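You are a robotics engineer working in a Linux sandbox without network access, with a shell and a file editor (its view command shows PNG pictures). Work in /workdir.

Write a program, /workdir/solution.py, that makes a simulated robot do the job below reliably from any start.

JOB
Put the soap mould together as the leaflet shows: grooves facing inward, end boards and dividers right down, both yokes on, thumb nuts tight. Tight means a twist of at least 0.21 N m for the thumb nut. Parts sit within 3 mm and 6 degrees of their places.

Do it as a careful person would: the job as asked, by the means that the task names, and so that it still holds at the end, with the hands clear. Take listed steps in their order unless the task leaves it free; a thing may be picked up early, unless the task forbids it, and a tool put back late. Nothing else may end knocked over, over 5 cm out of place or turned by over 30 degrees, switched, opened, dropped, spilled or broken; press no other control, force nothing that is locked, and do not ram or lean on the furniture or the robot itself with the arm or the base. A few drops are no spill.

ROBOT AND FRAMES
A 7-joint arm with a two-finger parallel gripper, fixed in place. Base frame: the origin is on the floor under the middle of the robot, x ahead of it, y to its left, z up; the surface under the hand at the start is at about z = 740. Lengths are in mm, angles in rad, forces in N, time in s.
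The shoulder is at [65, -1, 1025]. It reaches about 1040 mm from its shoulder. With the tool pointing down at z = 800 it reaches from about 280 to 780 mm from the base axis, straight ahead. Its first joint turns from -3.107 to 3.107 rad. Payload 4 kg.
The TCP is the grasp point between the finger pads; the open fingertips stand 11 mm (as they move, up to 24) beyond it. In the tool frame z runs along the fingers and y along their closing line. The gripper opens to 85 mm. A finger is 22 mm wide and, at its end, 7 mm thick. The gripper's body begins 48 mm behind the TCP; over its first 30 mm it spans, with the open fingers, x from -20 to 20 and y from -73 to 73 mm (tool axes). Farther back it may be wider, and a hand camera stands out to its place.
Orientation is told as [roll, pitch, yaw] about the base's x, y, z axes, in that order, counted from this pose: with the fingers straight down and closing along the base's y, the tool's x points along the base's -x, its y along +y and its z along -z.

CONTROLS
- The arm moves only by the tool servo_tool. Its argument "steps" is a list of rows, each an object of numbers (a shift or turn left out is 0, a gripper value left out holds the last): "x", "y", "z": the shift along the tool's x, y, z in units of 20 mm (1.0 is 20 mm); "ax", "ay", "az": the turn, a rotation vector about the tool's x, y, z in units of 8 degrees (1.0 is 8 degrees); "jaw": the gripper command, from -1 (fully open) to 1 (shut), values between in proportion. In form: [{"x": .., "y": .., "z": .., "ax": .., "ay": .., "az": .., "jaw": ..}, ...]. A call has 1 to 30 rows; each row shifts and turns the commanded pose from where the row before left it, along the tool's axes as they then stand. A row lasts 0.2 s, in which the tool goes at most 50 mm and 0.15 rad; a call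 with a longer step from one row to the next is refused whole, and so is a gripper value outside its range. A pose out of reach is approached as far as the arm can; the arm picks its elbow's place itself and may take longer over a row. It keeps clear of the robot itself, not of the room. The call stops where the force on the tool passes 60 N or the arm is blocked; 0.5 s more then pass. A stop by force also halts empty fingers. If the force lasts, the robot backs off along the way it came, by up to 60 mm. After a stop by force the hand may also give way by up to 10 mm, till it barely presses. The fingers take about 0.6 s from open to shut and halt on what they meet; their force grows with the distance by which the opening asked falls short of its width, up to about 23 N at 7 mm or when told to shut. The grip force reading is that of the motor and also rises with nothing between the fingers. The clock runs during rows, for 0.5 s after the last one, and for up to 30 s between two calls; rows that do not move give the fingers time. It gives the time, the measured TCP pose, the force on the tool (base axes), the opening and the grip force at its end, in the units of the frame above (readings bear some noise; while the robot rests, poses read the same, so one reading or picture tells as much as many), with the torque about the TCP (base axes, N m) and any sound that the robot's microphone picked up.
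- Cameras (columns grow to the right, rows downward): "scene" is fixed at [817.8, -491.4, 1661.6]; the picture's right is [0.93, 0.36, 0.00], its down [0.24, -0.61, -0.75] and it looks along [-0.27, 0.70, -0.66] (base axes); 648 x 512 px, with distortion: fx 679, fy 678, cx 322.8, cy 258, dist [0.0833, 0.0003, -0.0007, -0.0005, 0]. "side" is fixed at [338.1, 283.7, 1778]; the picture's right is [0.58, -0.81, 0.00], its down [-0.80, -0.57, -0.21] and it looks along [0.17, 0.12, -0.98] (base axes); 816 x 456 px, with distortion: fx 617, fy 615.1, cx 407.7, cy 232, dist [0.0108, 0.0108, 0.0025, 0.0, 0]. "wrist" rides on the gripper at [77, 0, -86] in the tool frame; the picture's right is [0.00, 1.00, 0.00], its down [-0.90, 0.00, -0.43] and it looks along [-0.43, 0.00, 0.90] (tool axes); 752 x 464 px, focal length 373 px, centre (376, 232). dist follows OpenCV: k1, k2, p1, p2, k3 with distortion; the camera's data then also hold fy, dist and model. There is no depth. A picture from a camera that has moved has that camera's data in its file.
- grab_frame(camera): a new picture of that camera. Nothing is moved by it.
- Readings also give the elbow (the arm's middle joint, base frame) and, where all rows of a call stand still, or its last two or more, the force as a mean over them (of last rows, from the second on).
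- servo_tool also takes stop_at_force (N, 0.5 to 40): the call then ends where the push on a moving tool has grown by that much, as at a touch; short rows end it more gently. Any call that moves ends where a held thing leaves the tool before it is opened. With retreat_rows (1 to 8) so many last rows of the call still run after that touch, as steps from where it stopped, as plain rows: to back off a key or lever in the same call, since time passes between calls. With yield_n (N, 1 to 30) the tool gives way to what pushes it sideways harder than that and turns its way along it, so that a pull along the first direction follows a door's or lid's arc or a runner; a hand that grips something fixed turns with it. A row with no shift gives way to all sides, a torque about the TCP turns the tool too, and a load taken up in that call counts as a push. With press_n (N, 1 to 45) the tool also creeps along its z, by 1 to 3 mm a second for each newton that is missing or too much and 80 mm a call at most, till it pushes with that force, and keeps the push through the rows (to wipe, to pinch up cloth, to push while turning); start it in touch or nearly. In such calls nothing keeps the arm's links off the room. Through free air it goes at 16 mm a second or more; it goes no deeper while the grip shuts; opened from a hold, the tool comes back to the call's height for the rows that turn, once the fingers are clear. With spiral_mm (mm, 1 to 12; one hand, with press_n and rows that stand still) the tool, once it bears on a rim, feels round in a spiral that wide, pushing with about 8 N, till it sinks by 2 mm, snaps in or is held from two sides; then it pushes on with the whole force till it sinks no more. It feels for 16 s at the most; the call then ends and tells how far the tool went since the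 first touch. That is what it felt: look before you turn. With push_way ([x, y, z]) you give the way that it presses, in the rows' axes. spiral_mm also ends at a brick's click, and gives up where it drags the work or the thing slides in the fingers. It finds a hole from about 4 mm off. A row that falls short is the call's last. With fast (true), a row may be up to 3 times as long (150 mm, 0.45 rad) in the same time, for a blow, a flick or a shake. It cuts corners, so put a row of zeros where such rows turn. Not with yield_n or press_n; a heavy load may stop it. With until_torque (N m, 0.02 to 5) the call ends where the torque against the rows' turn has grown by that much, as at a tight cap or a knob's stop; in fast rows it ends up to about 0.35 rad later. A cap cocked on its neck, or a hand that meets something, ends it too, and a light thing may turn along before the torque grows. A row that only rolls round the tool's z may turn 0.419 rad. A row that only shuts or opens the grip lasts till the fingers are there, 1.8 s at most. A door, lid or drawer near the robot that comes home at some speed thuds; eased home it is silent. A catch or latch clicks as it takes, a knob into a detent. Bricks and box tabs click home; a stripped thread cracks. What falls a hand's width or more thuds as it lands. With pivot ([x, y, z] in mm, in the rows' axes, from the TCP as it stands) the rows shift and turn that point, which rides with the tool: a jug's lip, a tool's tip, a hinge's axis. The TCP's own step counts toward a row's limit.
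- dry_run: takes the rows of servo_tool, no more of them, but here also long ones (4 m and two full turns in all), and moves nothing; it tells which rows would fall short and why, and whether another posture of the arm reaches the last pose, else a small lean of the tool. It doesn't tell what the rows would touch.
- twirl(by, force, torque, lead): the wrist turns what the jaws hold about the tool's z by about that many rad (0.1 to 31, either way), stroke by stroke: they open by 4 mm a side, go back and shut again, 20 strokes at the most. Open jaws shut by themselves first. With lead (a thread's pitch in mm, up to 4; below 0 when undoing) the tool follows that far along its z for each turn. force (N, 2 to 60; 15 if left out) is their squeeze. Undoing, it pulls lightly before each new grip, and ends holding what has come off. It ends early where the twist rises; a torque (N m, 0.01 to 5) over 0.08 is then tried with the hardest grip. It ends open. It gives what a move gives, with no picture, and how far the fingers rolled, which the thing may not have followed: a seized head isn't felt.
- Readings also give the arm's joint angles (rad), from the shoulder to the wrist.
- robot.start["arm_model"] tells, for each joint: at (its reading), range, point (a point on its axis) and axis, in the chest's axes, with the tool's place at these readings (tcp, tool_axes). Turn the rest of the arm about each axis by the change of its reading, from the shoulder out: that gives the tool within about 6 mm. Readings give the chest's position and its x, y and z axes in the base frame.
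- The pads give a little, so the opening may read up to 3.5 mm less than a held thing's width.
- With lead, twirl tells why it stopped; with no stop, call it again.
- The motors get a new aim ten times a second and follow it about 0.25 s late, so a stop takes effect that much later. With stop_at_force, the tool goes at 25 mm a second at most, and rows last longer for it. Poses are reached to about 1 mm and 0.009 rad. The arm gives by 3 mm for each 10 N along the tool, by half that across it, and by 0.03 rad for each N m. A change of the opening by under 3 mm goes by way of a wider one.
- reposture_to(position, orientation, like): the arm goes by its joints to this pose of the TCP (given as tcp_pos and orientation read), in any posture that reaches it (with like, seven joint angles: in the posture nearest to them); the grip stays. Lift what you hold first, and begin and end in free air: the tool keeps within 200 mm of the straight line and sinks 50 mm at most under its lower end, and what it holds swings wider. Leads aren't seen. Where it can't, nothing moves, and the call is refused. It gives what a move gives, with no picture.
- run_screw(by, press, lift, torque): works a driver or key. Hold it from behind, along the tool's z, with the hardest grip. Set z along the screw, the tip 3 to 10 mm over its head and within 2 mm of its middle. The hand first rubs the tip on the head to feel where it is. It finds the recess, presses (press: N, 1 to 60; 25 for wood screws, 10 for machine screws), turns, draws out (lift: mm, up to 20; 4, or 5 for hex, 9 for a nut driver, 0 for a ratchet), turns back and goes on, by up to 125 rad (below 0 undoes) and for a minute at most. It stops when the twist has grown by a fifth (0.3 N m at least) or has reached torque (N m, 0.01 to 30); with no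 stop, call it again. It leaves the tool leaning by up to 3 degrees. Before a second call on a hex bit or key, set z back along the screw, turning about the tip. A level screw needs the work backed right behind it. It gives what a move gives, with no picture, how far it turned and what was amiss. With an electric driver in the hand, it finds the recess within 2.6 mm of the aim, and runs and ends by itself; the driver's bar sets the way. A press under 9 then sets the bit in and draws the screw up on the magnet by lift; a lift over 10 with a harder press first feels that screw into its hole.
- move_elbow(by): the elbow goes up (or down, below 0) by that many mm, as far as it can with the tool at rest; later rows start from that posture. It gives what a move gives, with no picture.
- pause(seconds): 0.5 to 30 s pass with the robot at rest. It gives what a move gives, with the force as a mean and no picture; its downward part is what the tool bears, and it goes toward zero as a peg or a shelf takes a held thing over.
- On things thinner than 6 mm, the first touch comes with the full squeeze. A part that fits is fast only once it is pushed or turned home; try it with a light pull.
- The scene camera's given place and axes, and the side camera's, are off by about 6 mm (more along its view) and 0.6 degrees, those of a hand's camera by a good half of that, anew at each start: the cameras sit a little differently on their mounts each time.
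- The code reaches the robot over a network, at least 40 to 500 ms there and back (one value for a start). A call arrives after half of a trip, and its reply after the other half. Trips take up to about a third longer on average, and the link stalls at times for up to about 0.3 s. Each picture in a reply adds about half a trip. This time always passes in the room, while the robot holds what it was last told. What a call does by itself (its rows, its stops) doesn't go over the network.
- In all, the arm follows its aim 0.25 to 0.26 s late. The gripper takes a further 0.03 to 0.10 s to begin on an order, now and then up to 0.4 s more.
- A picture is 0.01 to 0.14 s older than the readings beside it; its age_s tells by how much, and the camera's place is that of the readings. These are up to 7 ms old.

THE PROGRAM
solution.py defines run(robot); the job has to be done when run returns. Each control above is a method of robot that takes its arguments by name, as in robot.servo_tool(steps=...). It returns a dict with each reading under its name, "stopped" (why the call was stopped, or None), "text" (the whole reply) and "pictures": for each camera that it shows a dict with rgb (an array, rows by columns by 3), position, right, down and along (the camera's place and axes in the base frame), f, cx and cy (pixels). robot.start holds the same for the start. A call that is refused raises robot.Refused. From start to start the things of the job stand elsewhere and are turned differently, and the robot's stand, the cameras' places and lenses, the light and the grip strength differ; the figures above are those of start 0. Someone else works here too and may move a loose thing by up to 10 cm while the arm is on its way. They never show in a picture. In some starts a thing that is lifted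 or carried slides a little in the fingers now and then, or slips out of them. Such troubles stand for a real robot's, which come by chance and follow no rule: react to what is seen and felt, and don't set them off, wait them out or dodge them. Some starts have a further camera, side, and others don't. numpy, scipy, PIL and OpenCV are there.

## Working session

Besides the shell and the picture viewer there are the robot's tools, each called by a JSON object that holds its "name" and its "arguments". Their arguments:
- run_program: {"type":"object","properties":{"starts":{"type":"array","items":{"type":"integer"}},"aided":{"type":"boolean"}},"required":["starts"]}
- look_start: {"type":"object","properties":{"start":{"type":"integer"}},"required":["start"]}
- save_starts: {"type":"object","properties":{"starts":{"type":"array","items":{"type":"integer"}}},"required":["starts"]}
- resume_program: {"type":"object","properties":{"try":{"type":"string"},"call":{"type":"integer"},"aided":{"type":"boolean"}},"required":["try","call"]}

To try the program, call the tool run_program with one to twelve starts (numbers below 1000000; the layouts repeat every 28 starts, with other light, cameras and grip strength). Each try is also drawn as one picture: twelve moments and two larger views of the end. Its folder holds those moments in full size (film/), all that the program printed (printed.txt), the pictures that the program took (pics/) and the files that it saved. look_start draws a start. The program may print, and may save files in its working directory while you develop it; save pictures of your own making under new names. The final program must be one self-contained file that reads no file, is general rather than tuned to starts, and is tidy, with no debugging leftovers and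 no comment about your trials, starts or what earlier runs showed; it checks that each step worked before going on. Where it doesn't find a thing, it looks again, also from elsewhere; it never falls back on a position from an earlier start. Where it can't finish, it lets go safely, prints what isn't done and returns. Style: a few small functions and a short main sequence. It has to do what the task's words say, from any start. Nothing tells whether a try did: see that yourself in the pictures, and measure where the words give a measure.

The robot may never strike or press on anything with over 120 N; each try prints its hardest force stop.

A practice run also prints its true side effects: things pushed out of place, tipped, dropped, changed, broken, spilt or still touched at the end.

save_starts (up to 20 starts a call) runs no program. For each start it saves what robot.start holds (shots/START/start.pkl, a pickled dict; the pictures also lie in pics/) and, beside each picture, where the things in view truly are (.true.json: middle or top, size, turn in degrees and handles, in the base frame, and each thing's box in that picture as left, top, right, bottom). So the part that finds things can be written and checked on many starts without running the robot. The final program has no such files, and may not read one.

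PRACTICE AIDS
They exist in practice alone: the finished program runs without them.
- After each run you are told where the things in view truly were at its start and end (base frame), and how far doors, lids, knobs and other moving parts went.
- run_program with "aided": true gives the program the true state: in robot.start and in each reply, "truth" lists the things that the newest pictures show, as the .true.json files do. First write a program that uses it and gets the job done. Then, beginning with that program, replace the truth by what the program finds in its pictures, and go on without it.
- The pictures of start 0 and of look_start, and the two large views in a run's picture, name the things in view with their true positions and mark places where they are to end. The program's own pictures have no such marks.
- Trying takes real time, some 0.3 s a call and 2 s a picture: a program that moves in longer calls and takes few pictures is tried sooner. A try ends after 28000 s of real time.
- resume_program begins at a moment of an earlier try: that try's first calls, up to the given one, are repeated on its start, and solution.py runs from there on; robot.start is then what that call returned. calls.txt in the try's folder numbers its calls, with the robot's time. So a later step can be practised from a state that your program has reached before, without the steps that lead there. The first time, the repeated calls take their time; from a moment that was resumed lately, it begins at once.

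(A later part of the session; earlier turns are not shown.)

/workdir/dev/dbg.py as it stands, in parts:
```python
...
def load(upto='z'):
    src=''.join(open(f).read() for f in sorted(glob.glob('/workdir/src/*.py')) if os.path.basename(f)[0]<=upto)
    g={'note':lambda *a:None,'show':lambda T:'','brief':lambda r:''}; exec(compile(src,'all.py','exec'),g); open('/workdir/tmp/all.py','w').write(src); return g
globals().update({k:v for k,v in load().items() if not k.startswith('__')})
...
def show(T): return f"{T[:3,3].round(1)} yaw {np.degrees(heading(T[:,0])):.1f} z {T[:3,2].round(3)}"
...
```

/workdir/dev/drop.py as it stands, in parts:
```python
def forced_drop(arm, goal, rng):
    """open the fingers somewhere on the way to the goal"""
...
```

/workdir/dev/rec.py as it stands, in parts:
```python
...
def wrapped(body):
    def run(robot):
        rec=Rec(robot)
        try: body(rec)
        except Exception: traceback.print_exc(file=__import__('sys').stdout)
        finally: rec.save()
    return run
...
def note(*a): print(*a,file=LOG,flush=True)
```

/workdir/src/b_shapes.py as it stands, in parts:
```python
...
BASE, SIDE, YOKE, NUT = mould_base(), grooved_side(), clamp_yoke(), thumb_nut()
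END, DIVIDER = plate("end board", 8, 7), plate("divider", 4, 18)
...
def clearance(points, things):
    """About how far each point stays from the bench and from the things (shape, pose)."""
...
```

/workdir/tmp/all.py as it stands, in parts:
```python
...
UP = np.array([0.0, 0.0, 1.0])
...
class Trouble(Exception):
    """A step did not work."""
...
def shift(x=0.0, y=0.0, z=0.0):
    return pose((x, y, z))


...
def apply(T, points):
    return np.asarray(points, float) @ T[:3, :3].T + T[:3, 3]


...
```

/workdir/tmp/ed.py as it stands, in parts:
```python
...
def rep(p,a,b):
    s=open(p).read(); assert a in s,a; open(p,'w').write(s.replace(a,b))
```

```bash
cd /workdir && cat src/e_find.py src/f_handle.py
```

```text
# ---------------------------------------------------------------- finding things

UPRIGHT, REVERSED = np.eye(4), spin(z=np.pi)
RACKED = RACK - SLOT_DEPTH + WALL
CLOSING = (7, 5, 3, 2, 1)    # how far, in px, a fit from close by looks for edges, round by round

# How things show from above: the width of the outline, its height, and the poses that go with it.
OUTLINES = {
    SIDE: [(12, RACKED, [UPRIGHT, REVERSED])], END: [(8, RACKED, [UPRIGHT])], DIVIDER: [(4, RACKED, [UPRIGHT])],
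    YOKE: [(22, BENCH + 23, [UPRIGHT]), (17, BENCH + 21, [spin(x=0.35), spin(x=-0.35)]),
           (10, BENCH + 24, [turn @ spin(x=np.pi / 2) @ shift(0, -11, 5) for turn in YOKE.alike])]}

# The attitudes in which parts may lie.
ATTITUDES = {
    SIDE: [UPRIGHT, REVERSED], END: [UPRIGHT], DIVIDER: [UPRIGHT],
    YOKE: [spin(x=roll) for roll in (0, 0.3, -0.3, np.pi / 2, -np.pi / 2, np.pi)] + [spin(y=0.13), spin(y=-0.13)],
    NUT: [spin(z=way * np.pi / 4) @ spin(y=tilt) @ spin(z=turn) for turn in (0, np.pi / 10)
          for tilt, ways in ((0, 1), (0.45, 8), (1.0, 8), (np.pi / 2, 8), (np.pi, 1)) for way in range(ways)]}

# Where to look from, in the mould's frame.
STATIONS = [(-280, -50), (270, -50), (-190, -120), (190, -130), (-380, -100), (370, -110), (0, -170), (0, 40)]


def peaks_of(image, grid, least, spacing):
    """The grid's points at the image's peaks, highest first."""
    peaks = np.argwhere(image >= np.maximum(cv2.dilate(image, np.ones((spacing, spacing))), least))
    return [grid[i, j] for i, j in sorted(peaks, key=lambda peak: -image[tuple(peak)])]


def brown_patches(views):
    """Places at the height of the base's top that look brown in the views."""
    total = 0
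    for view in views:
        image, valid, grid = view.from_above(np.array([0, 0, BENCH + 30]), 900, 5.0)
        red, green, blue = cv2.split(image)
        brown = np.clip((red / (green + 3) - 1.2) / 0.3, 0, 1) * (green > 0.85 * blue) * valid
        total += np.maximum(cv2.GaussianBlur(brown, (0, 0), 9) - 1.3 * cv2.GaussianBlur(brown, (0, 0), 25), 0)
    return peaks_of(total * (np.abs(norm(grid[..., :2], axis=-1) - 600) < 170), grid, 0.1, 41)


def brass_patches(views, centre, heights):
    """Places at one of the heights that look like brass in all the views."""
    layers, grids = [], []
    for height in heights:
        patches = []
        for view in views:
            image, valid, grid = view.from_above(np.r_[centre[:2], height], 220, 1.0)
            red, green, blue = cv2.split(image)
            brass = np.clip((np.minimum(red / 1.05, green) / (blue + 4) - 1.4) / 0.4, 0, 1) * valid
            patches.append(cv2.GaussianBlur(brass, (0, 0), 8) - cv2.GaussianBlur(brass, (0, 0), 20))
        layers.append(np.mean(patches, 0))
        grids.append(grid)
    grid = np.take_along_axis(np.array(grids), np.argmax(layers, 0)[None, ..., None], 0)[0]
    return peaks_of(np.max(layers, 0), grid, 0.3 / len(views) ** 0.5, 25)


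def best_fit(shape, guesses, views, slack, reaches, others=(), floor=0.0):
    """The pose that fits best, starting from each of the guesses, and its score."""
    def refined(T):
        if shape is not YOKE:
            return fit(shape, T, views, slack, reaches, others, floor)
        T, score = fit(shape.top(T), T, views, slack, reaches, others)    # its sides mirror the bench and hardly show
        return T, (score + fit(shape, T, views, slack, (2, 1), others)[1]) / 2
    return max(map(refined, guesses), key=lambda result: result[1])


def base_near(arm, place):
    """The base's pose, with y pointing away from the robot, or None. Calibrates the camera's mount on it."""
    views = [arm.look(place, 330, bearing(place), 0.3)]
    guesses = outline_search(views[0], place, outline(*BASE.size[:2]), 8, 2.0)
    if not guesses:
        return None
    T, score = best_fit(BASE, guesses, views, [10, 10, 5, 0.01, 0.01, 0.05], (6, 4, 2, 1))
    note("base first", show(T), score)
    if score > 0.5:
        T = placed(spin(z=heading(T[:, 0]) + np.pi * (T[:2, 1] @ T[:2, 3] < 0)), np.r_[T[:2, 3], place[2]])
        views += [arm.look(T[:3, 3], 240, heading(T[:, 1]) + turn) for turn in (-np.pi / 2, 0, np.pi / 2)]
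        T, score = fit(BASE, T, views, [10, 10, 1, 1e-4, 1e-4, 0.05], (12, 8, 5, 3, 2, 1, 1), calibrate=True)
        note("base", show(T), score)
        if score > 0.65:
            arm.mount = inv(views[0].given) @ views[0].camera
            return T


def find_base(arm):
    views, start = [View(picture) for picture in arm.robot.start["pictures"].values()], bearing(arm.tool[:3, 3])
    for turn in (0.0, -0.6, 0.4, None):
        for place in [place for place in brown_patches(views) if abs(wrap(bearing(place) - start)) < 1.2][:2]:
            T = base_near(arm, place)
            if T is not None:
                return T
        if turn is not None:
            arm.travel(hand_pose(apply(spin(z=start + turn), [420, 0, BENCH + 300]), start + turn, 0.6))
            views = [arm.view(), View(arm.robot.grab_frame(camera="scene")["pictures"]["scene"])]
    raise Trouble("the mould base was not found")


def floor_of(shape):
    """The height under which a loose part is hidden by its slot."""
    return RACK + 1 if shape in BOARDS else 0.0


def spot(shape, view, centre, built):
    """Likely poses of the shape round about the centre, the best first."""
    if shape is NUT:
        return [shift(*place) @ shift(z=3) for place in brass_patches([view], centre, [RACK + 5])]
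    found = []
    for width, height, poses in OUTLINES[shape]:
        for level in outline_search(view, np.r_[centre[:2], height], outline(shape.size[0], width), 12, 1.0, built):
            guesses, slack = [level @ T for T in poses], [4, 4, 3, 0.02, 0.02, 0.05]
            found.append(best_fit(shape, guesses, [view], slack, (3, 2, 1), built, floor_of(shape)))
    note("spot", shape.name, [round(float(s), 2) for _, s in sorted(found, key=lambda result: -result[1])[:5]])
    return [T for T, score in sorted(found, key=lambda result: -result[1]) if score > 0.4]


def examine(arm, shape, T, eye, built):
    """Look at a part, spotted from the eye, from two sides. Gives its pose and how well it fits."""
    at = apply(T, shape.middle)
    views = [arm.look(at, 190, bearing(at) + turn) for turn in (-0.8, 0.8)]
    give, rises = {NUT: 0.2, YOKE: 0.1}.get(shape, 0.05), (0,) if shape is NUT else (0, -8, 8)
    guesses = [pose(at + rise * (eye - at) / (eye - at)[2], (0, 0, heading(T[:, 0]))) @ attitude @ shift(*-shape.middle)
               for attitude in ATTITUDES[shape] for rise in rises]
    return best_fit(shape, guesses, views, [4, 4, 4, give, give, give], CLOSING, built, floor_of(shape))


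def loose(shape, T, built):
    """Whether a part can be at T, and is none of those already set in."""
    depth = -clearance(apply(T, shape.points), built)
    return depth.max() < 4.5 and np.mean(depth > -1) < 0.6


def racks_in(view, centre, rack, yaw):
    """The rack as a list of (shape, pose), empty if the view doesn't show it."""
    levels = outline_search(view, np.r_[centre[:2], RACK], rack.lines, 1, 1.0, yaws=(yaw - 0.4, yaw + 0.4))
    fits = [fit(rack, T, [view], [4, 4, 0.01, 1e-4, 1e-4, 0.03], (3, 2, 1)) for T in levels]
    note("rack", [(show(T), score) for T, score in fits])
    return [(rack, T) for T, score in fits if score > 0.4]


def find(arm, shape, built, near):
    """A loose part's pose and the rack beside it. The search begins near that place in the mould's frame."""
    mould = built[0][1]
    for station in sorted(STATIONS, key=lambda station: norm(np.subtract(station, near))):
        centre = apply(mould, [*station, 0])
        view = arm.look(centre, 330, heading(mould[:, 1]), 0.3)
        tried = []
        for T in [T for T in spot(shape, view, centre, built) if loose(shape, shift(z=8) @ T, built)][:5]:
            if all(norm((T - other)[:2, 3]) > 15 for other in tried):
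                tried.append(T)
                T, score = examine(arm, shape, T, view.camera[:3, 3], built)
                note("examined", shape.name, show(T), score)
                if score > shape.sure and loose(shape, T, built):
                    return T, racks_in(view, centre, LONG_RACK if station[0] < 0 else SQUARE_RACK, heading(mould[:, 0]))
    raise Trouble("no loose %s was found" % shape.name)


def strays_in(views, shape, at, built):
    """The fits, best first, for a part that lies anyhow round about that point."""
    def allowed(points):
        near = (norm(points[:, :2] - at[:2], axis=1) < 120 + shape.size[0] / 2) & (points[:, 2] < BENCH + 140)
        return near & (clearance(points, built) > 1.5)

    if shape is NUT:
        to_middle, turns = shift(z=5), ATTITUDES[NUT]
        places = [shift(*place) for place in brass_patches(views, at, BENCH + np.arange(10, 110, 6))[:3]]
    else:
        box = shape.size - (0, 0, 7 * (shape is YOKE))
        to_middle, turns = shift(z=box[2] / 2), [np.eye(4), *(spin(*np.pi * axis) for axis in np.eye(3))]
        places = box_search(views, box, allowed, 12)
    fits = []
    for T in places:
        T, score = best_fit(shape, [T @ turn @ to_middle for turn in turns], views, [4, 4, 4] + [0.15] * 3, CLOSING, built)
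        if shape is not NUT and score > 0.45:
            guesses = [T @ inv(to_middle) @ turn @ to_middle for turn in turns]
            T, score = best_fit(shape, guesses, views, [1, 1, 1] + [0.02] * 3, (2, 1), built)
        fits.append((T, score))
    return sorted([(T, score) for T, score in fits if loose(shape, T, built)], key=lambda result: -result[1])


def find_stray(arm, shape, built, racks, at):
    """A part that has come down near that point and the things beside it, or None."""
    at = np.r_[at[:2], BENCH + 30]
    views = [arm.look(at, 230, bearing(at) + turn) for turn in (-1.4, 0, 1.4)]
    fits = strays_in(views, shape, at, built)
    note("strays", shape.name, len(arm.robot.log), [(show(T), round(float(score), 2)) for T, score in fits[:3]])
    for T, score in fits:
        if score > shape.sure and loose(shape, T, racks):
            return T, racks + [(shape, other) for other, score in fits if score > 0.5 and norm((other - T)[:3, 3]) > 25
                               and loose(shape, T, [(shape, other)])]
    return None


# ---------------------------------------------------------------- handling parts

# start, goal: the part's poses; grasp: the tool's pose in the part's frame; play: how much wider the fingers open
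Plan = collections.namedtuple("Plan", "start grasp width play goal")

PROP = 0.73    # the slope at which a fallen side is leant on the base
NUDGES = [(0, 0), (0, 1), (0, -1), (1, 0), (-1, 0), (1, 1), (-1, -1), (1, -1), (-1, 1), (0, 2), (0, -2)]


def holds_of(shape, T, seating):
    """(frame, width, places along its x, depths with their costs) of the ways to hold the part that lies at T.

    The fingers close along the frame's y and reach down its z. For seating only the usual hold will do."""
    places = {YOKE: (0, 14, -14, 29, -29), SIDE: (0,) if seating else (0, 45, -45, 85, -85)}.get(shape, (0,))
    depths, face_up = ((8, 0), (5, 0.8), (3, 2), (1, 5), (-4, 6))[:4 + (shape is SIDE)], spin(x=-np.sign(T[2, 1]) * np.pi / 2)
    if shape is YOKE and abs(T[2, 1]) > 0.7:
        yield shift(z=-shape.pinch) @ face_up @ shift(z=6), 10, places, depths
    elif shape is YOKE and T[2, 2] < -0.7:    # feet up it is held near an end, so that it can swing past the hand
        yield shift(z=-13), shape.size[1], (29, -29), depths
    else:
        yield shift(z=-shape.pinch), shape.size[1], places, depths
    if shape in BOARDS and not seating:
        yield shift(*shape.middle), shape.size[1], places, ((0, 1), (-8, 2), (-16, 3))
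        rim = shift(*shape.middle) @ face_up @ shift(z=shape.size[1] / 2 - {SIDE: 4.5, END: 6.5, DIVIDER: 3.7}[shape])
        yield rim, WALL, places, None
        if shape is not SIDE:
            yield rim @ spin(z=np.pi / 2), shape.size[0], places, None


def grasps_of(shape, T, seating):
    """(cost, plan without a goal) for the ways to take the part at T."""
    for frame, width, places, depths in holds_of(shape, T, seating):
        for along, side, lean in itertools.product(places, (0, np.pi), np.arange(-31, 32) / 10):
            rise = 0 if depths else 11 * abs(np.sin(lean))    # at a rim it is the fingertips' corner that reaches down
            grasp = frame @ hand_pose((along, 0, rise), side, lean) @ shift(z=-reach_of_tips(width))
            effort = strain(T @ grasp) + abs(along) / 14 if depths or abs(lean) < 1 else np.inf
            for (depth, cost), play in itertools.product(depths or [(0, 0)], (12, 7)) if effort < np.inf else ():
                yield effort + cost + (play < 12), Plan(T, grasp @ shift(z=depth), width, play, None)


def crowding(tool, opening, things):
    """The cost of having the hand there; infinite where it would touch one of the things."""
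    room = clearance(apply(tool, hand_points(opening)), things).min()
    return max(0.0, 2.5 - room) ** 2 if room > 0 else np.inf


def plan_for(shape, T, goals, things, missed, seating=False):
    """The easiest way to bring the part at T to one of the goals with the hand clear of the things, or None.

    Grips like those that missed before are the last choice."""
    turns = shape.alike[:max(1, len(shape.alike) // 2)]
    options = [option for turn in turns for option in grasps_of(shape, T @ turn, seating)]
    best, choice = np.inf, None
    for cost, plan in sorted(options, key=lambda option: option[0]):
        if cost >= best:
            break
        cost += crowding(plan.start @ plan.grasp, plan.width + plan.play, things)
        cost += 10 * sum(np.less(apart(plan.start @ plan.grasp, tool), (10, 0.4)).all() for tool in missed)
        for goal in [goal @ inv(T) @ plan.start for goal in goals if cost < best]:
            total = cost + strain(goal @ plan.grasp)
            if total < best:
                total += crowding(goal @ plan.grasp, plan.width + 3, things)
            if total < best:
                best, choice = total, plan._replace(goal=goal)
    return choice


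def on_bench(shape, attitudes, mould):
    """Poses in those attitudes, at any heading, on the free bench before the mould."""
    poses = []
    for attitude, yaw in itertools.product(attitudes, np.arange(12) * np.pi / 6):
        T = mould @ pose((0, -160, 0), (0, 0, yaw)) @ placed(attitude, (0, 0, 0)) @ shift(*-shape.middle)
        poses.append(shift(z=BENCH - apply(T, shape.points)[:, 2].min()) @ T)
    return [T for T in poses if clearance(apply(T, shape.points) + 30 * UP, [(BASE, shift(z=30) @ mould)]).min() > 15]


def propped(mould):
    """Poses of a side that leans on the base's front edge, top upward."""
    foot = mould @ shift(0, -65 - 30 / np.tan(PROP), -30) @ spin(x=PROP - np.pi / 2) @ shift(0, -6, WALL)
    return [foot, foot @ REVERSED]


def ways_out(shape, T, mould):
    """Lists of poses, the best first, in which to set down a part that can't go to its seat as it lies."""
    if shape in BOARDS:
        yield on_bench(shape, [UPRIGHT], mould)
        yield propped(mould) if shape is SIDE else []
        turns = np.outer([0.5, -0.5], T[:3, 0]) if T[2, 2] < -0.8 else []
    elif T[2, 2] < -0.8:
        turns = np.outer([1.9, -1.9], T[:3, 1])
    else:
        turns = [unit(np.cross(T[:3, 2], UP)) * min(tilt_of(T), 0.96)]
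    yield on_bench(shape, [spin(*turn) @ T for turn in turns], mould)    # let go, it tips over the rest of the way
    yield on_bench(shape, [T], mould)


def pick_up(arm, shape, plan, built):
    """Take the part, after a last look from close by."""
    arm.travel(plan.start @ plan.grasp @ shift(z=-55))
    slack = np.abs(plan.start[:3, :3].T) @ [[3, 0.005], [3, 0.005], [0.3, 0.03]]
    floor = floor_of(shape) * (tilt_of(plan.start) < 0.3)
    T, score = best_fit(shape, [plan.start], [arm.view()], slack.T.ravel(), (6, 4, 2, 1), built, floor)
    note("  hover", show(T), score)
    if score < shape.sure - 0.2:
        raise Trouble("the %s is not where it was seen" % shape.name)
    goal = T @ plan.grasp
    arm.grip(plan.width + plan.play)
    arm.settle(goal @ shift(z=-shape.pinch - 16))
    blocked = not arm.move(goal, 4, stop_at_force=4) and apart(arm.tool, goal)[0] > 3
    if not blocked:
        arm.grip(0)
    note("  gripped", blocked, brief(arm.reading))
    if blocked or not -3.5 < arm.opening - plan.width < 2:
        let_go(arm, plan.width + plan.play)
        raise Trouble("the fingers missed the %s" % shape.name)
    error = inv(arm.tool) @ goal    # the pads leave only the errors in their own plane
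    arm.held = pose(error[:3, 3] * [1, 0, 1], turn_of(error) * [0, 1, 0]) @ inv(plan.grasp)
    arm.load, arm.grip_width = shape, arm.opening
    arm.move(shift(z=20) @ arm.aim, 8)


def check_hold(arm, bumped):
    """Measure anew how the load sits between the fingers. It may have slid; after a bump it may have turned too."""
    shape, views, T = arm.load.crosswise(6), [arm.view()], arm.tool @ arm.held
    upward, closing = np.abs(T[2, :3]), np.abs(arm.held[1, :3])
    guesses = [shift(z=-slide) @ T for slide in (0, 4, 8)]
    found, score = best_fit(shape, guesses, views, [*1 + 2 * upward - closing / 2, *0.003 - 0.0025 * closing], CLOSING)
    if bumped:
        guesses = [arm.tool @ spin(y=turn) @ arm.held for turn in (-0.2, -0.1, 0, 0.1, 0.2)]
        turned, better = best_fit(shape, guesses, views, [*3 - 2.5 * closing, *0.003 + 0.1 * closing], CLOSING)
        if better > score + 0.08:
            found, score = turned, better
    note("  hold", (inv(T) @ found)[:3, 3], turn_of(inv(T) @ found) * 100, round(score, 2))
    if score > 0.35:
        arm.held = inv(arm.tool) @ found


def sink(arm, height, stride, force):
    """Lower the load toward that height till it meets the force. Gives the height that it came to."""
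    arm.move(shift(z=height - (arm.tool @ arm.held)[2, 3]) @ arm.aim, stride, stop_at_force=force)
    return (arm.tool @ arm.held)[2, 3]


def wiggle(arm, angle):
    """Press the load down lightly and slide it to and fro. Gives the height that it came to."""
    swings = np.r_[1:4, 3:-4:-1, -3:1] * 1.1
    arm.follow([shift(*apply(spin(z=angle + turn), [swing, 0, 0])) @ arm.aim for turn in (0, np.pi / 2) for swing in swings],
               press_n=3, push_way=(-arm.tool[2, :3]).tolist())
    return (arm.tool @ arm.held)[2, 3]


def lower_into(arm, seat, depth, nudge=1.3, on_stud=False):
    """Set the load into its seat by feel; it may first meet something `depth` above it. Where it does, try beside."""
    level, floor = spin(z=heading(seat[:, 0])), seat[2, 3]
    arm.travel(shift(z=depth + 15) @ seat @ inv(arm.held))
    for count, (x, y) in enumerate(NUDGES):
        arm.move(shift(z=floor + depth + 15 - (arm.tool @ arm.held)[2, 3]) @ arm.aim, 12)
        check_hold(arm, bumped=count > 0)
        arm.settle(shift(*apply(level, [nudge * x, nudge * y, depth + 3])) @ seat @ inv(arm.held))
        height = sink(arm, floor + depth - 5, 2, 3.5)
        entered = height < floor + depth - 1.5
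        for force in (5, 9)[:2 - on_stud] if entered or count > 1 else ():
            if height > floor + 1.5:
                height = sink(arm, floor - 3, 4, force)
        note("  lowered", (x, y), entered, (inv(seat) @ arm.tool @ arm.held)[:3, 3], arm.reading["force"])
        for turn in range(5 if entered else 2) if on_stud else ():
            if height > floor + 2.5:
                height = wiggle(arm, turn * 0.8)
                note("  wiggled", (inv(seat) @ arm.tool @ arm.held)[:3, 3], arm.reading["force"])
        if height < floor + 2.5 or on_stud and height < floor + depth - 12:    # on its stud it drops the rest
            return
    raise Trouble("the %s does not go into its place" % arm.load.name)


def let_go(arm, opening):
    arm.grip(opening)
    arm.move(arm.aim @ shift(z=-45), 15)
    arm.grip(85)


def carry(arm, shape, plan, built, depth, **options):
    """Carry the plan out. If the part doesn't go in, it is put back."""
    pick_up(arm, shape, plan, built)
    try:
        lower_into(arm, plan.goal, depth, **options)
    except Trouble:
        if arm.load:
            lower_into(arm, plan.start, SLOT_DEPTH)
        raise
    finally:
        let_go(arm, plan.width + 5)


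def push_upright(arm, mould):
    """Push the foot of the side that leans on the base toward it, till the side stands."""
    before, against = (mould @ hand_pose((0, y, reach_of_tips(85) - 27), -np.pi / 2) for y in (-130, -90))
    arm.travel(before @ shift(z=-25))
    arm.move(before, 4, stop_at_force=4)
    arm.move(against, 2, stop_at_force=8)
    arm.move(before, 3)


def sight_in(arm, shape, seat, built, turns=(-0.7, 0.7)):
    """The part's pose in the frame of its seat, or None if the pictures don't show it there."""
    views = [arm.look(seat[:3, 3], 190, bearing(seat[:3, 3]) + turn) for turn in turns]
    guesses = [shift(z=up) @ seat @ spin(z=turn) for up in (0, 7) for turn in (0, np.pi / 10)[:1 + (shape is NUT)]]
    guesses += [seat @ shift(z=-10) @ spin(x=np.pi)] * (shape is YOKE)
    T, score = best_fit(shape, guesses, views, [3, 3, 4, 0.05, 0.05, 0.1], CLOSING, built, BENCH + 31)
    note("  seated", (inv(seat) @ T)[:3, 3], turn_of(inv(seat) @ T) * 100, round(score, 2))
    return inv(seat) @ T if score > shape.sure - 0.15 else None


def seated(arm, shape, seat, built):
    """Whether pictures show the part in its seat. A board may lean as far as its groove lets it."""
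    for turns in ((-0.7, 0.7), (-1.4, 0, 1.4)):
        T = sight_in(arm, shape, seat, built, turns)
        if T is not None and norm(apply(T, shape.middle) - shape.middle) < 2.8 and tilt_of(T) < 0.12:
            return True
    return False
```

```bash
cd /workdir && cat src/g_main.py dev/build.sh dev/rec.py dev/full.py dev/drop.py dev/x2.py tmp/ed.py
```

```text
# ---------------------------------------------------------------- the job

# In the leaflet's order: the part, one of its two seats, how far above it the part enters, where to look first.
STEPS = [(SIDE, shift(0, -SLOT_Y, WALL - SLOT_DEPTH), SLOT_DEPTH, (-280, -50)),
         (END, pose((END_X, 0, WALL), (0, 0, np.pi / 2)), WALL - SLOT_DEPTH, (270, -50)),
         (DIVIDER, pose((DIVIDER_X, 0, WALL), (0, 0, np.pi / 2)), WALL - SLOT_DEPTH, (270, -50)),
         (YOKE, pose((STUD_X, 0, 57), (0, 0, np.pi / 2)), 25, (-280, -50)),
         (NUT, shift(STUD_X, 0, 79.5), 7.5, (270, -50))]
NUT_HOME = 72.0                  # height of a nut's top when it bears on its yoke
TIGHT = 0.21                     # N m


def choose_plan(shape, T, seat, mould, things, missed):
    """A plan that brings the part to its seat, else one that leaves it lying better."""
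    plan = None
    if shape is NUT or tilt_of(T) < 0.8:
        plan = plan_for(shape, T, [seat @ turn for turn in shape.alike], things, missed, seating=True)
    for goals in ways_out(shape, T, mould):
        plan = plan or goals and plan_for(shape, T, goals, things, missed)
    if not plan:
        raise Trouble("the fingers have no room beside a %s" % shape.name)
    return plan


def add_part(arm, shape, seat, depth, near, built):
    """Find a loose part and set it into the seat."""
    mould, racks, left, missed = built[0][1], [], None, []
    for _ in range(10):
        found = left is not None and find_stray(arm, shape, built, racks, left)
        T, beside = found or find(arm, shape, built, near)
        racks = racks if found else beside
        plan = choose_plan(shape, T, seat, mould, built + beside, missed)
        note("  plan", plan.grasp[:3, 3], plan.grasp[:3, 2], plan.width, show(inv(mould) @ plan.goal), len(arm.robot.log))
        try:
            if apart(plan.goal, seat)[0] < 1:
                carry(arm, shape, plan, built, depth, on_stud=shape in (YOKE, NUT))
            else:
                carry(arm, shape, plan, built, 20, nudge=50)
                if shape is SIDE and any(np.allclose(plan.goal, T) for T in propped(mould)):
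                    push_upright(arm, mould)
        except Trouble as trouble:
            print("Trying again:", trouble)
            note("TROUBLE", trouble, len(arm.robot.log), brief(arm.reading))
            missed.append(plan.start @ plan.grasp)
        left = arm.tool[:3, 3]
        near = apply(inv(mould), T[:3, 3])[:2] if not found else near
        if norm((left - seat[:3, 3])[:2]) < 50 and seated(arm, shape, seat, built):
            return
    raise Trouble("a %s could not be set in" % shape.name)


def run_down(arm, lowest):
    """Twirl the nut on till it takes the twist twice in a row. Tells whether it did."""
    stops = 0
    for count in range(9):
        arm.call("twirl", by=2 if stops or count > 2 else 15, lead=PITCH, torque=TIGHT + 0.08)
        note("  twirl", arm.reading["text"].split("]]")[-1].replace("\n", " "), arm.tool[2, 3] - lowest)
        stops = stops + 1 if "torque asked for" in str(arm.reading["stopped"]) else 0
        if stops == 2 or arm.tool[2, 3] < lowest:
            break
    return stops == 2


def tighten(arm, seat, built):
    """Run the nut down its stud till it is tight on the yoke. Tells whether it is."""
    home = placed(seat, np.r_[seat[:2, 3], built[0][1][2, 3] + NUT_HOME])
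    tips, opening = reach_of_tips(NUT.size[1]), NUT.size[1] + 12
    for _ in range(3):
        T = sight_in(arm, NUT, home, built)
        if T is None:
            return False
        nut = home @ pose((0, 0, max(T[2, 3], 0)), (0, 0, heading(T[:, 0])))
        goal = min((nut @ turn @ hand_pose((0, 0, tips - 11), 0) for turn in NUT.alike), key=strain)
        arm.travel(goal @ shift(z=-25))
        arm.grip(opening)
        arm.settle(goal @ shift(z=-15))
        arm.move(goal, 4, stop_at_force=5)
        tight = run_down(arm, home[2, 3] + tips - 13)
        let_go(arm, opening)
        if tight and seated(arm, NUT, home, built):
            return True
    return False


def assemble(arm, to_do):
    built = [(BASE, find_base(arm))]
    for shape, seat, depth, near in STEPS:
        for turn in (REVERSED, UPRIGHT):
            add_part(arm, shape, built[0][1] @ turn @ seat, depth, near, built)
            built.append((shape, built[0][1] @ turn @ seat))
            to_do.pop(0)
    for _, seat in built[-2:]:
        if tighten(arm, seat, built[:-2]):
            to_do.pop(0)
    if to_do:
        raise Trouble("a thumb nut did not get tight")


def run(robot):
    arm = Arm(robot)
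    to_do = ["set in a " + step[0].name for step in STEPS for _ in range(2)] + ["tighten a thumb nut"] * 2
    try:
        assemble(arm, to_do)
        print("The mould is together and both thumb nuts are tight.")
    except Trouble as trouble:
        print("Stopped: %s. Not done: %s." % (trouble, "; ".join(to_do)))
    try:
        arm.travel(arm.lifted(arm.aim))
    except Trouble as trouble:
        print("The hand may not be clear:", trouble)
#!/bin/bash
cd /workdir; cat src/*.py dev/rec.py dev/$1.py > solution.py; python3 -c "import ast;ast.parse(open('solution.py').read())"


# ================= development only
import pickle, traceback
np.set_printoptions(suppress=True, linewidth=170, precision=2)
class Rec:
    def __init__(s, robot): s._r=robot; s.start=robot.start; s.Refused=robot.Refused; s.log=[('start',{},robot.start)]
    def __getattr__(s, name):
        def call(*a, **k):
            r=getattr(s._r,name)(*a,**k); s.log.append((name,k,r)); return r
        return call
    def save(s): pickle.dump(s.log,open('log.pkl','wb'))
def truth(r,name): return [t for t in r.get('truth',[]) if t['name']==name]
def show(T): return f"{T[:3,3].round(1)} yaw {np.degrees(heading(T[:,0])):.1f} z {T[:3,2].round(3)}"
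def brief(r): return ' '.join(f"{k[:5]}={r.get(k)}" for k in ('time','tcp_pos','force','wrist_torque','gripper_width','grip_force','stopped'))
def wrapped(body):
    def run(robot):
        rec=Rec(robot)
        try: body(rec)
        except Exception: traceback.print_exc(file=__import__('sys').stdout)
        finally: rec.save()
    return run
LOG=open('notes.txt','w')
def note(*a): print(*a,file=LOG,flush=True)
run=wrapped(run)
def forced_drop(arm, goal, rng):
    """open the fingers somewhere on the way to the goal"""
    up, over = [within_reach(arm.lifted(T)) for T in (arm.aim, goal)]
    if rng.random() < 0.4:
        way = path_to(arm.aim, up, 25, arm.reading["joint angles"][6])
    else:
        arm.move(up)
        way = path_to(arm.aim, over, 45, arm.reading["joint angles"][6])[:26]
    k = rng.integers(0, len(way))
    way = way[:k + 2]
    rows = [row_of(inv(a) @ b) for a, b in zip([arm.aim] + way, way)]
    rows[max(0, len(rows) - 3)]["jaw"] = 1 - (arm.opening + 12) / 42.5
    arm.call("servo_tool", way[-1], steps=rows)
    was = arm.load.name; arm.load = None
    return was
def main(robot):
    arm = Arm(robot); rng = np.random.default_rng(int(abs(robot.start["force"][0]) * 1000 + robot.start["pictures"]["scene"]["position"][0] * 10) % 99991)
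    built = [(BASE, find_base(arm))]; mould = built[0][1]
    drop_sides = rng.random() < 0.5
    for shape, seat, depth, near in STEPS[:3]:
        seats = [mould @ turn @ seat for turn in (UPRIGHT, REVERSED)]
        for k in range(2):
            try:
                if shape is SIDE and not drop_sides:
                    built.append((shape, add_part(arm, shape, seats[k:k + 1], depth, near, built))); continue
                T, racks = find(arm, shape, built, near)
                plan = plan_for(shape, T, [seats[k] @ t for t in shape.alike], built + racks)
                if not plan: continue
                pick_up(arm, shape, plan, built)
                forced_drop(arm, shift(z=depth + 15) @ plan.goal @ inv(arm.held), rng)
            except Trouble as e:
                note("TROUBLE", e); arm.grip(85); continue
            was = arm.tool @ arm.held
            arm.grip(85)
            arm.look(np.r_[was[:2, 3], mould[2, 3]], 330, heading(mould[:, 1]), 0.3)
            i = len(robot.log) - 1
            ts = sorted(truth(robot.log[-1][2], shape.name), key=lambda t: norm(np.array(t["centre"][:2]) - was[:2, 3]) - 50 * (t["tilt"] > 20))
            if ts:
                at = np.array(ts[0]["centre"], float); idx = [i]
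                for turn in (-0.8, 0.8):
                    arm.look(at, 190, bearing(at) + turn); idx.append(len(robot.log) - 1)
                note("DROP", repr(dict(name=shape.name, idx=idx, was=was.round(3).tolist(), truth={k: ts[0][k] for k in ("centre", "yaw", "tilt")}, built=[(s.name, T.round(4).tolist()) for s, T in built])))
run=wrapped(main)
def sub(p,a,b,new):
    s=open(p).read(); i=s.index(a); j=s.index(b,i) if b else len(s)
    open(p,'w').write(s[:i]+new+s[j:])
def rep(p,a,b):
    s=open(p).read(); assert a in s,a; open(p,'w').write(s.replace(a,b))
```

```bash
cd /workdir && cat > dev/x3_body.py <<'EOF'
_lower_into = lower_into
PLAN = {}
def lower_into(arm, seat, depth, nudge=1.3, on_stud=False):
    name = arm.load.name
    if nudge < 10 and PLAN.get(name):
        if PLAN[name].pop(0):
            forced_drop(arm, shift(z=depth + 15) @ seat @ inv(arm.held), PLAN["rng"])
            note("FORCED DROP", name, show(arm.tool))
            raise Trouble("the %s was dropped for practice" % name)
    return _lower_into(arm, seat, depth, nudge, on_stud)
_run = run
def main(robot):
    rng = np.random.default_rng(int(abs(robot.start["force"][0]) * 1000 + robot.start["pictures"]["scene"]["position"][0] * 10) % 99991)
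    PLAN["rng"] = rng
    for s in (SIDE, END, DIVIDER, YOKE, NUT):
        PLAN[s.name] = [bool(rng.random() < 0.6), False] if rng.random() < 0.5 else [False, bool(rng.random() < 0.6)]
    note("PLAN", PLAN)
    _run(robot)
run = wrapped(main)
EOF
cat dev/drop.py dev/x3_body.py > dev/x3.py
python3 - <<'EOF'
import sys; sys.path.insert(0,'/workdir/tmp')
from ed import *
rep('/workdir/src/f_handle.py',"clearance(apply(T, shape.points) + 30 * UP, [(BASE, shift(z=30) @ mould)]).min() > 15]","apply(inv(mould) @ T, shape.points)[:, 1].max() < -80]")
EOF
dev/build.sh x3; sed -n 1,80p tmp/d4.py; cat dev/dbg.py
```

```text
import sys; sys.path.insert(0,'dev')
from drops import *
def racks(B): return [(LONG_RACK,B@shift(-292,14,-18)),(SQUARE_RACK,B@shift(264,12,-18))]
for k,d in enumerate(drops(['020_start30','020_start33','020_start38','020_start41'])):
    t0=time.time(); shape=d['shape']; built=d['built']; c=np.array(d['truth']['centre'],float); V=d['views']; B=built[0][1]
    F=strays_in(V,shape,d['was'][:3,3],built); t1=time.time()
    F=[(T,s) for T,s in F if norm(apply(T,shape.middle)-c)<3]
    if not F: print(k,'none'); continue
    T,s=F[0]; seat=B@{SIDE:STEPS[0][1],END:STEPS[1][1],DIVIDER:STEPS[2][1]}[shape]
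    try:
        p=choose_plan(shape,T,seat,B,built+racks(B),[])
        print(k,shape.name,round(s,2),'tilt %.0f'%np.degrees(tilt_of(T)),d['truth']['tilt'],'%.1f %.1f'%(t1-t0,time.time()-t1),p.width,p.play,p.grasp[:3,3],(p.start@p.grasp)[2,2].round(2),(p.goal@p.grasp)[2,2].round(2),show(inv(B)@p.goal))
    except Trouble as e: print(k,e,time.time()-t1)
for yaw in (0,1,2,3):
  for roll in (1,-1):
    T=B@pose((-250,-150,-24),(0,0,yaw))@spin(x=roll*np.pi/2)@shift(*-SIDE.middle); t1=time.time()
    try:
        p=choose_plan(SIDE,T,B@STEPS[0][1],B,[(BASE,B),(SIDE,B@REVERSED@STEPS[0][1])],[])
        print(yaw,roll,'%.1f'%(time.time()-t1),p.width,p.play,p.grasp[:3,3],(p.start@p.grasp)[2,2].round(2),(p.goal@p.grasp)[2,2].round(2),show(inv(B)@p.goal))
    except Trouble as e: print(e)
import sys, pickle, glob, time, os
import numpy as np, cv2
np.set_printoptions(suppress=True, linewidth=170, precision=2)
def load(upto='z'):
    src=''.join(open(f).read() for f in sorted(glob.glob('/workdir/src/*.py')) if os.path.basename(f)[0]<=upto)
    g={'note':lambda *a:None,'show':lambda T:'','brief':lambda r:''}; exec(compile(src,'all.py','exec'),g); open('/workdir/tmp/all.py','w').write(src); return g
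globals().update({k:v for k,v in load().items() if not k.startswith('__')})
def draw(view, things, scale=2, others=(), floor=0., crop=None, gain=1.3):
    im=np.clip(view.rgb[...,::-1]*gain,0,255).astype(np.uint8)
    im=cv2.resize(im,None,fx=scale,fy=scale,interpolation=cv2.INTER_CUBIC)
    alluv=[]
    for s,T in things:
        P,_=visible_edges(s,T,view,others,floor)
        if not len(P): continue
        uv=(view.pixels(apply(T,P))+.5)*scale-.5; alluv.append(uv)
        for u in uv: cv2.circle(im,(int(round(u[0]*8)),int(round(u[1]*8))),8,(255,255,0),-1,cv2.LINE_AA,3)
    if crop and alluv:
        c=np.vstack(alluv); c=(c.min(0)+c.max(0))/2
        im=cv2.getRectSubPix(im,crop,(float(round(c[0])),float(round(c[1]))))
    return im
def show(T): return f"{T[:3,3].round(1)} yaw {np.degrees(heading(T[:,0])):.1f} z {T[:3,2].round(3)}"
from mont import mont
def loadlog(path): return pickle.load(open(path if path.endswith('pkl') else f'/workdir/runs/{path}/log.pkl','rb'))
def views_of(log,mount=np.eye(4)):
    out=[]; op=85
    for name,k,r in log:
        op=r.get('gripper_width',op)
        if name=='grab_frame' and k['camera']=='wrist': out.append(View(r['pictures']['wrist'],mount,op))
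    return out
def truths(log):
    seen={}
    for name,k,r in log:
        for t in r.get('truth',[]): seen[(t['name'],tuple(t['centre']))]=t
    return list(seen.values())
def tool_of(r): return pose(r["tcp_pos"], Rotation.from_euler("xyz", r["orientation"]).as_rotvec()) @ DOWN
def calls(log,lo,hi):
    for i,(n,k,r) in enumerate(log[:hi]):
        if i>=lo: print(i,n[:5],len(k.get('steps',[])),{a:b for a,b in k.items() if a not in('steps','camera')} or '',r.get('tcp_pos',''),r.get('gripper_width',''),r.get('grip_force',''),r.get('force',''),r.get('wrist_torque',''),str(r.get('stopped') or '')[:50])
def view_at(log,i,m):
    op=[r['gripper_width'] for n,k,r in log[:i+1] if 'gripper_width' in r][-1]
    return View(log[i][2]['pictures']['wrist'],m,op)
def tr(log,i,name): return [(t['centre'],t['yaw'],t['tilt']) for t in log[i][2].get('truth',[]) if t['name']==name]
def recal(log):
    V=views_of(log)[:4]; b=[t for t in truths(log) if t['name']=='mould base'][0]
    B,sc=fit(BASE,pose(b['centre'][:2]+[770],(0,0,np.radians(b['yaw']))),V,[10,10,1,1e-4,1e-4,.05],(12,8,5,3,2,1,1),calibrate=True)
    return inv(V[1].given)@V[1].camera,B
```

{"name": "run_program", "arguments": {"starts": [5,10,13,14], "aided": true}}

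```text
start 5: the program ran to its end; ended at 706 s after 248 calls; force stops 0; side effects: none; picture: runs/021_start5/film.png
truly, at the start (base frame, mm): grooved side middle [626.0, -233.0, 771.0], turned -135.0 degrees; end board middle [269.0, -590.0, 771.0], turned -135.0 degrees; divider middle [199.0, -661.0, 771.0], turned -135.0 degrees; clamp yoke middle [661.0, -47.0, 748.0], turned -58.0 degrees; grooved side middle [665.0, -272.0, 771.0], turned 45.0 degrees; end board middle [308.0, -629.0, 771.0], turned -135.0 degrees; divider middle [238.0, -700.0, 771.0], turned -135.0 degrees; clamp yoke middle [529.0, -191.0, 755.0], turned -30.0 degrees; thumb nut middle [189.0, -547.0, 759.0], turned -47.0 degrees; thumb nut middle [90.0, -566.0, 747.0], turned -175.0 degrees; dividers board middle [234.0, -626.0, 746.0], turned -135.0 degrees; mould base middle [411.0, -428.0, 791.0], turned -135.0 degrees
truly, at the end (base frame, mm): grooved side middle [385.0, -403.0, 790.0], turned -135.0 degrees; end board middle [298.0, -317.0, 744.0], turned -150.0 degrees; divider middle [199.0, -661.0, 771.0], turned -135.0 degrees; clamp yoke middle [661.0, -47.0, 748.0], turned -58.0 degrees; grooved side middle [437.0, -454.0, 790.0], turned 45.0 degrees; end board middle [308.0, -630.0, 771.0], turned -135.0 degrees; divider middle [238.0, -700.0, 771.0], turned -135.0 degrees; clamp yoke middle [529.0, -191.0, 755.0], turned -30.0 degrees; thumb nut middle [190.0, -547.0, 759.0], turned -47.0 degrees; thumb nut middle [90.0, -566.0, 747.0], turned -175.0 degrees; mould base middle [411.0, -428.0, 791.0], turned -135.0 degrees; dividers board middle [234.0, -626.0, 746.0], turned -135.0 degrees; sides board middle [626.0, -233.0, 746.0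], turned -135.0 degrees
Trying again: the grooved side was dropped for practice
Trying again: the end board was dropped for practice
Trying again: the arm did not get where it was sent (None)
Trying again: the arm did not get where it was sent (None)
Trying again: the arm did not get where it was sent (None)
Trying again: the arm did not get where it was sent (None)
Trying again: the arm did not get where it was sent (None)
Trying again: the arm did not get where it was sent (None)
Trying again: the arm did not get where it was sent (None)
Trying again: the arm did not get where it was sent (None)
Stopped: a end board could not be set in. Not done: set in a end board; set in a end board; set in a divider; set in a divider; set in a clamp yoke; set in a clamp yoke; set in a thumb nut; set in a thumb nut; tighten a thumb nut; tighten a thumb nut.

start 10: the program ran to its end; ended at 2008 s after 743 calls; force stops 0; side effects: none; picture: runs/021_start10/film.png
truly, at the start (base frame, mm): grooved side middle [662.0, -269.0, 771.0], turned -135.0 degrees; end board middle [305.0, -626.0, 771.0], turned -135.0 degrees; divider middle [234.0, -697.0, 771.0], turned -135.0 degrees; clamp yoke middle [639.0, -211.0, 760.0], turned 36.0 degrees; grooved side middle [701.0, -308.0, 771.0], turned 45.0 degrees; end board middle [344.0, -665.0, 771.0], turned -135.0 degrees; divider middle [273.0, -735.0, 771.0], turned -135.0 degrees; clamp yoke middle [507.0, -200.0, 748.0], turned 101.0 degrees; thumb nut middle [239.0, -506.0, 747.0], turned -102.0 degrees; thumb nut middle [168.0, -597.0, 747.0], turned -1.0 degrees; mould base middle [446.0, -463.0, 791.0], turned -135.0 degrees; dividers board middle [269.0, -661.0, 746.0], turned -135.0 degrees
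truly, at the end (base frame, mm): grooved side middle [420.0, -437.0, 790.0], turned -135.0 degrees; end board middle [491.0, -418.0, 797.0], turned -45.0 degrees; divider middle [431.0, -479.0, 797.0], turned -45.0 degrees; clamp yoke middle [509.0, -399.0, 818.0], turned -45.0 degrees; grooved side middle [471.0, -489.0, 790.0], turned 45.0 degrees; end board middle [401.0, -508.0, 797.0], turned 135.0 degrees; divider middle [462.0, -448.0, 797.0], turned -45.0 degrees; clamp yoke middle [383.0, -527.0, 818.0], turned 135.0 degrees; thumb nut middle [510.0, -399.0, 842.0], turned -45.0 degrees; thumb nut middle [332.0, -350.0, 747.0], turned -41.0 degrees; mould base middle [446.0, -463.0, 791.0], turned -135.0 degrees; dividers board middle [269.0, -661.0, 746.0], turned -135.0 degrees; sides board middle [662.0, -269.0, 746.0], turned -135.0 degrees
Trying again: the grooved side was dropped for practice
Trying again: the end board slipped out of the fingers
Trying again: the end board slipped out of the fingers
Trying again: the clamp yoke slipped out of the fingers
Trying again: the arm did not get where it was sent (stopped in row 4: the arm was blocked (hand on something outside); the commanded pose is now the measured one)
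Trying again: the thumb nut was dropped for practice
Trying again: the thumb nut slipped out of the fingers
Stopped: a thumb nut could not be set in. Not done: set in a thumb nut; tighten a thumb nut; tighten a thumb nut.

start 13: the program ran to its end; ended at 1296 s after 407 calls; force stops 0; side effects: none; picture: runs/021_start13/film.png
truly, at the start (base frame, mm): grooved side middle [702.0, -229.0, 771.0], turned -136.0 degrees; end board middle [340.0, -590.0, 771.0], turned -135.0 degrees; divider middle [269.0, -661.0, 771.0], turned -135.0 degrees; clamp yoke middle [755.0, -74.0, 755.0], turned 65.0 degrees; grooved side middle [740.0, -268.0, 771.0], turned 44.0 degrees; end board middle [379.0, -629.0, 771.0], turned -135.0 degrees; divider middle [308.0, -700.0, 771.0], turned -135.0 degrees; clamp yoke middle [564.0, -179.0, 755.0], turned -38.0 degrees; thumb nut middle [315.0, -458.0, 747.0], turned -148.0 degrees; thumb nut middle [161.0, -585.0, 747.0], turned 112.0 degrees; sides board middle [702.0, -229.0, 746.0], turned -136.0 degrees; mould base middle [482.0, -428.0, 791.0], turned -135.0 degrees
truly, at the end (base frame, mm): grooved side middle [456.0, -401.0, 789.0], turned -135.0 degrees; end board middle [437.0, -473.0, 797.0], turned -45.0 degrees; divider middle [466.0, -442.0, 797.0], turned 135.0 degrees; clamp yoke middle [418.0, -491.0, 818.0], turned -45.0 degrees; grooved side middle [507.0, -452.0, 789.0], turned 45.0 degrees; end board middle [526.0, -381.0, 797.0], turned -45.0 degrees; divider middle [496.0, -412.0, 797.0], turned -45.0 degrees; clamp yoke middle [546.0, -363.0, 818.0], turned -45.0 degrees; thumb nut middle [545.0, -364.0, 834.0], turned -153.0 degrees; thumb nut middle [417.0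, -491.0, 834.0], turned 52.0 degrees; mould base middle [481.0, -427.0, 791.0], turned -135.0 degrees; dividers board middle [303.0, -628.0, 746.0], turned -135.0 degrees; mould leaflet middle [704.0, -653.0, 873.0], turned -131.0 degrees; sides board middle [702.0, -229.0, 746.0], turned -136.0 degrees
Trying again: the divider was dropped for practice
The mould is together and both thumb nuts are tight.

start 14: the program ran to its end; ended at 1112 s after 483 calls; force stops 0; side effects: none; picture: runs/021_start14/film.png
truly, at the start (base frame, mm): grooved side middle [697.0, -233.0, 771.0], turned -135.0 degrees; end board middle [332.0, -579.0, 771.0], turned -132.0 degrees; divider middle [265.0, -654.0, 771.0], turned -132.0 degrees; clamp yoke middle [645.0, -110.0, 755.0], turned -27.0 degrees; grooved side middle [736.0, -272.0, 771.0], turned 45.0 degrees; end board middle [373.0, -616.0, 771.0], turned -132.0 degrees; divider middle [306.0, -690.0, 771.0], turned -132.0 degrees; clamp yoke middle [508.0, -217.0, 748.0], turned 13.0 degrees; thumb nut middle [250.0, -528.0, 759.0], turned -23.0 degrees; thumb nut middle [173.0, -539.0, 747.0], turned -77.0 degrees; sides board middle [697.0, -233.0, 746.0], turned -135.0 degrees
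truly, at the end (base frame, mm): grooved side middle [456.0, -402.0, 790.0], turned -135.0 degrees; end board middle [526.0, -382.0, 797.0], turned -45.0 degrees; divider middle [363.0, -308.0, 742.0], turned 49.0 degrees; clamp yoke middle [645.0, -110.0, 755.0], turned -27.0 degrees; grooved side middle [507.0, -453.0, 790.0], turned 45.0 degrees; end board middle [436.0, -474.0, 797.0], turned -45.0 degrees; divider middle [498.0, -413.0, 797.0], turned -45.0 degrees; clamp yoke middle [508.0, -216.0, 748.0], turned 13.0 degrees; thumb nut middle [250.0, -529.0, 759.0], turned -23.0 degrees; thumb nut middle [173.0, -539.0, 747.0], turned -77.0 degrees; mould base middle [482.0, -428.0, 791.0], turned -135.0 degrees; dividers board middle [299.0, -617.0, 746.0], turned -132.0 degrees; sides board middle [697.0, -233.0, 746.0], turned -135.0 degrees
Trying again: the grooved side was dropped for practice
Trying again: the end board was dropped for practice
Trying again: the divider was dropped for practice
Trying again: the divider slipped out of the fingers
Trying again: the arm did not get where it was sent (None)
Stopped: the arm did not get where it was sent (None). Not done: set in a divider; set in a clamp yoke; set in a clamp yoke; set in a thumb nut; set in a thumb nut; tighten a thumb nut; tighten a thumb nut.
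```

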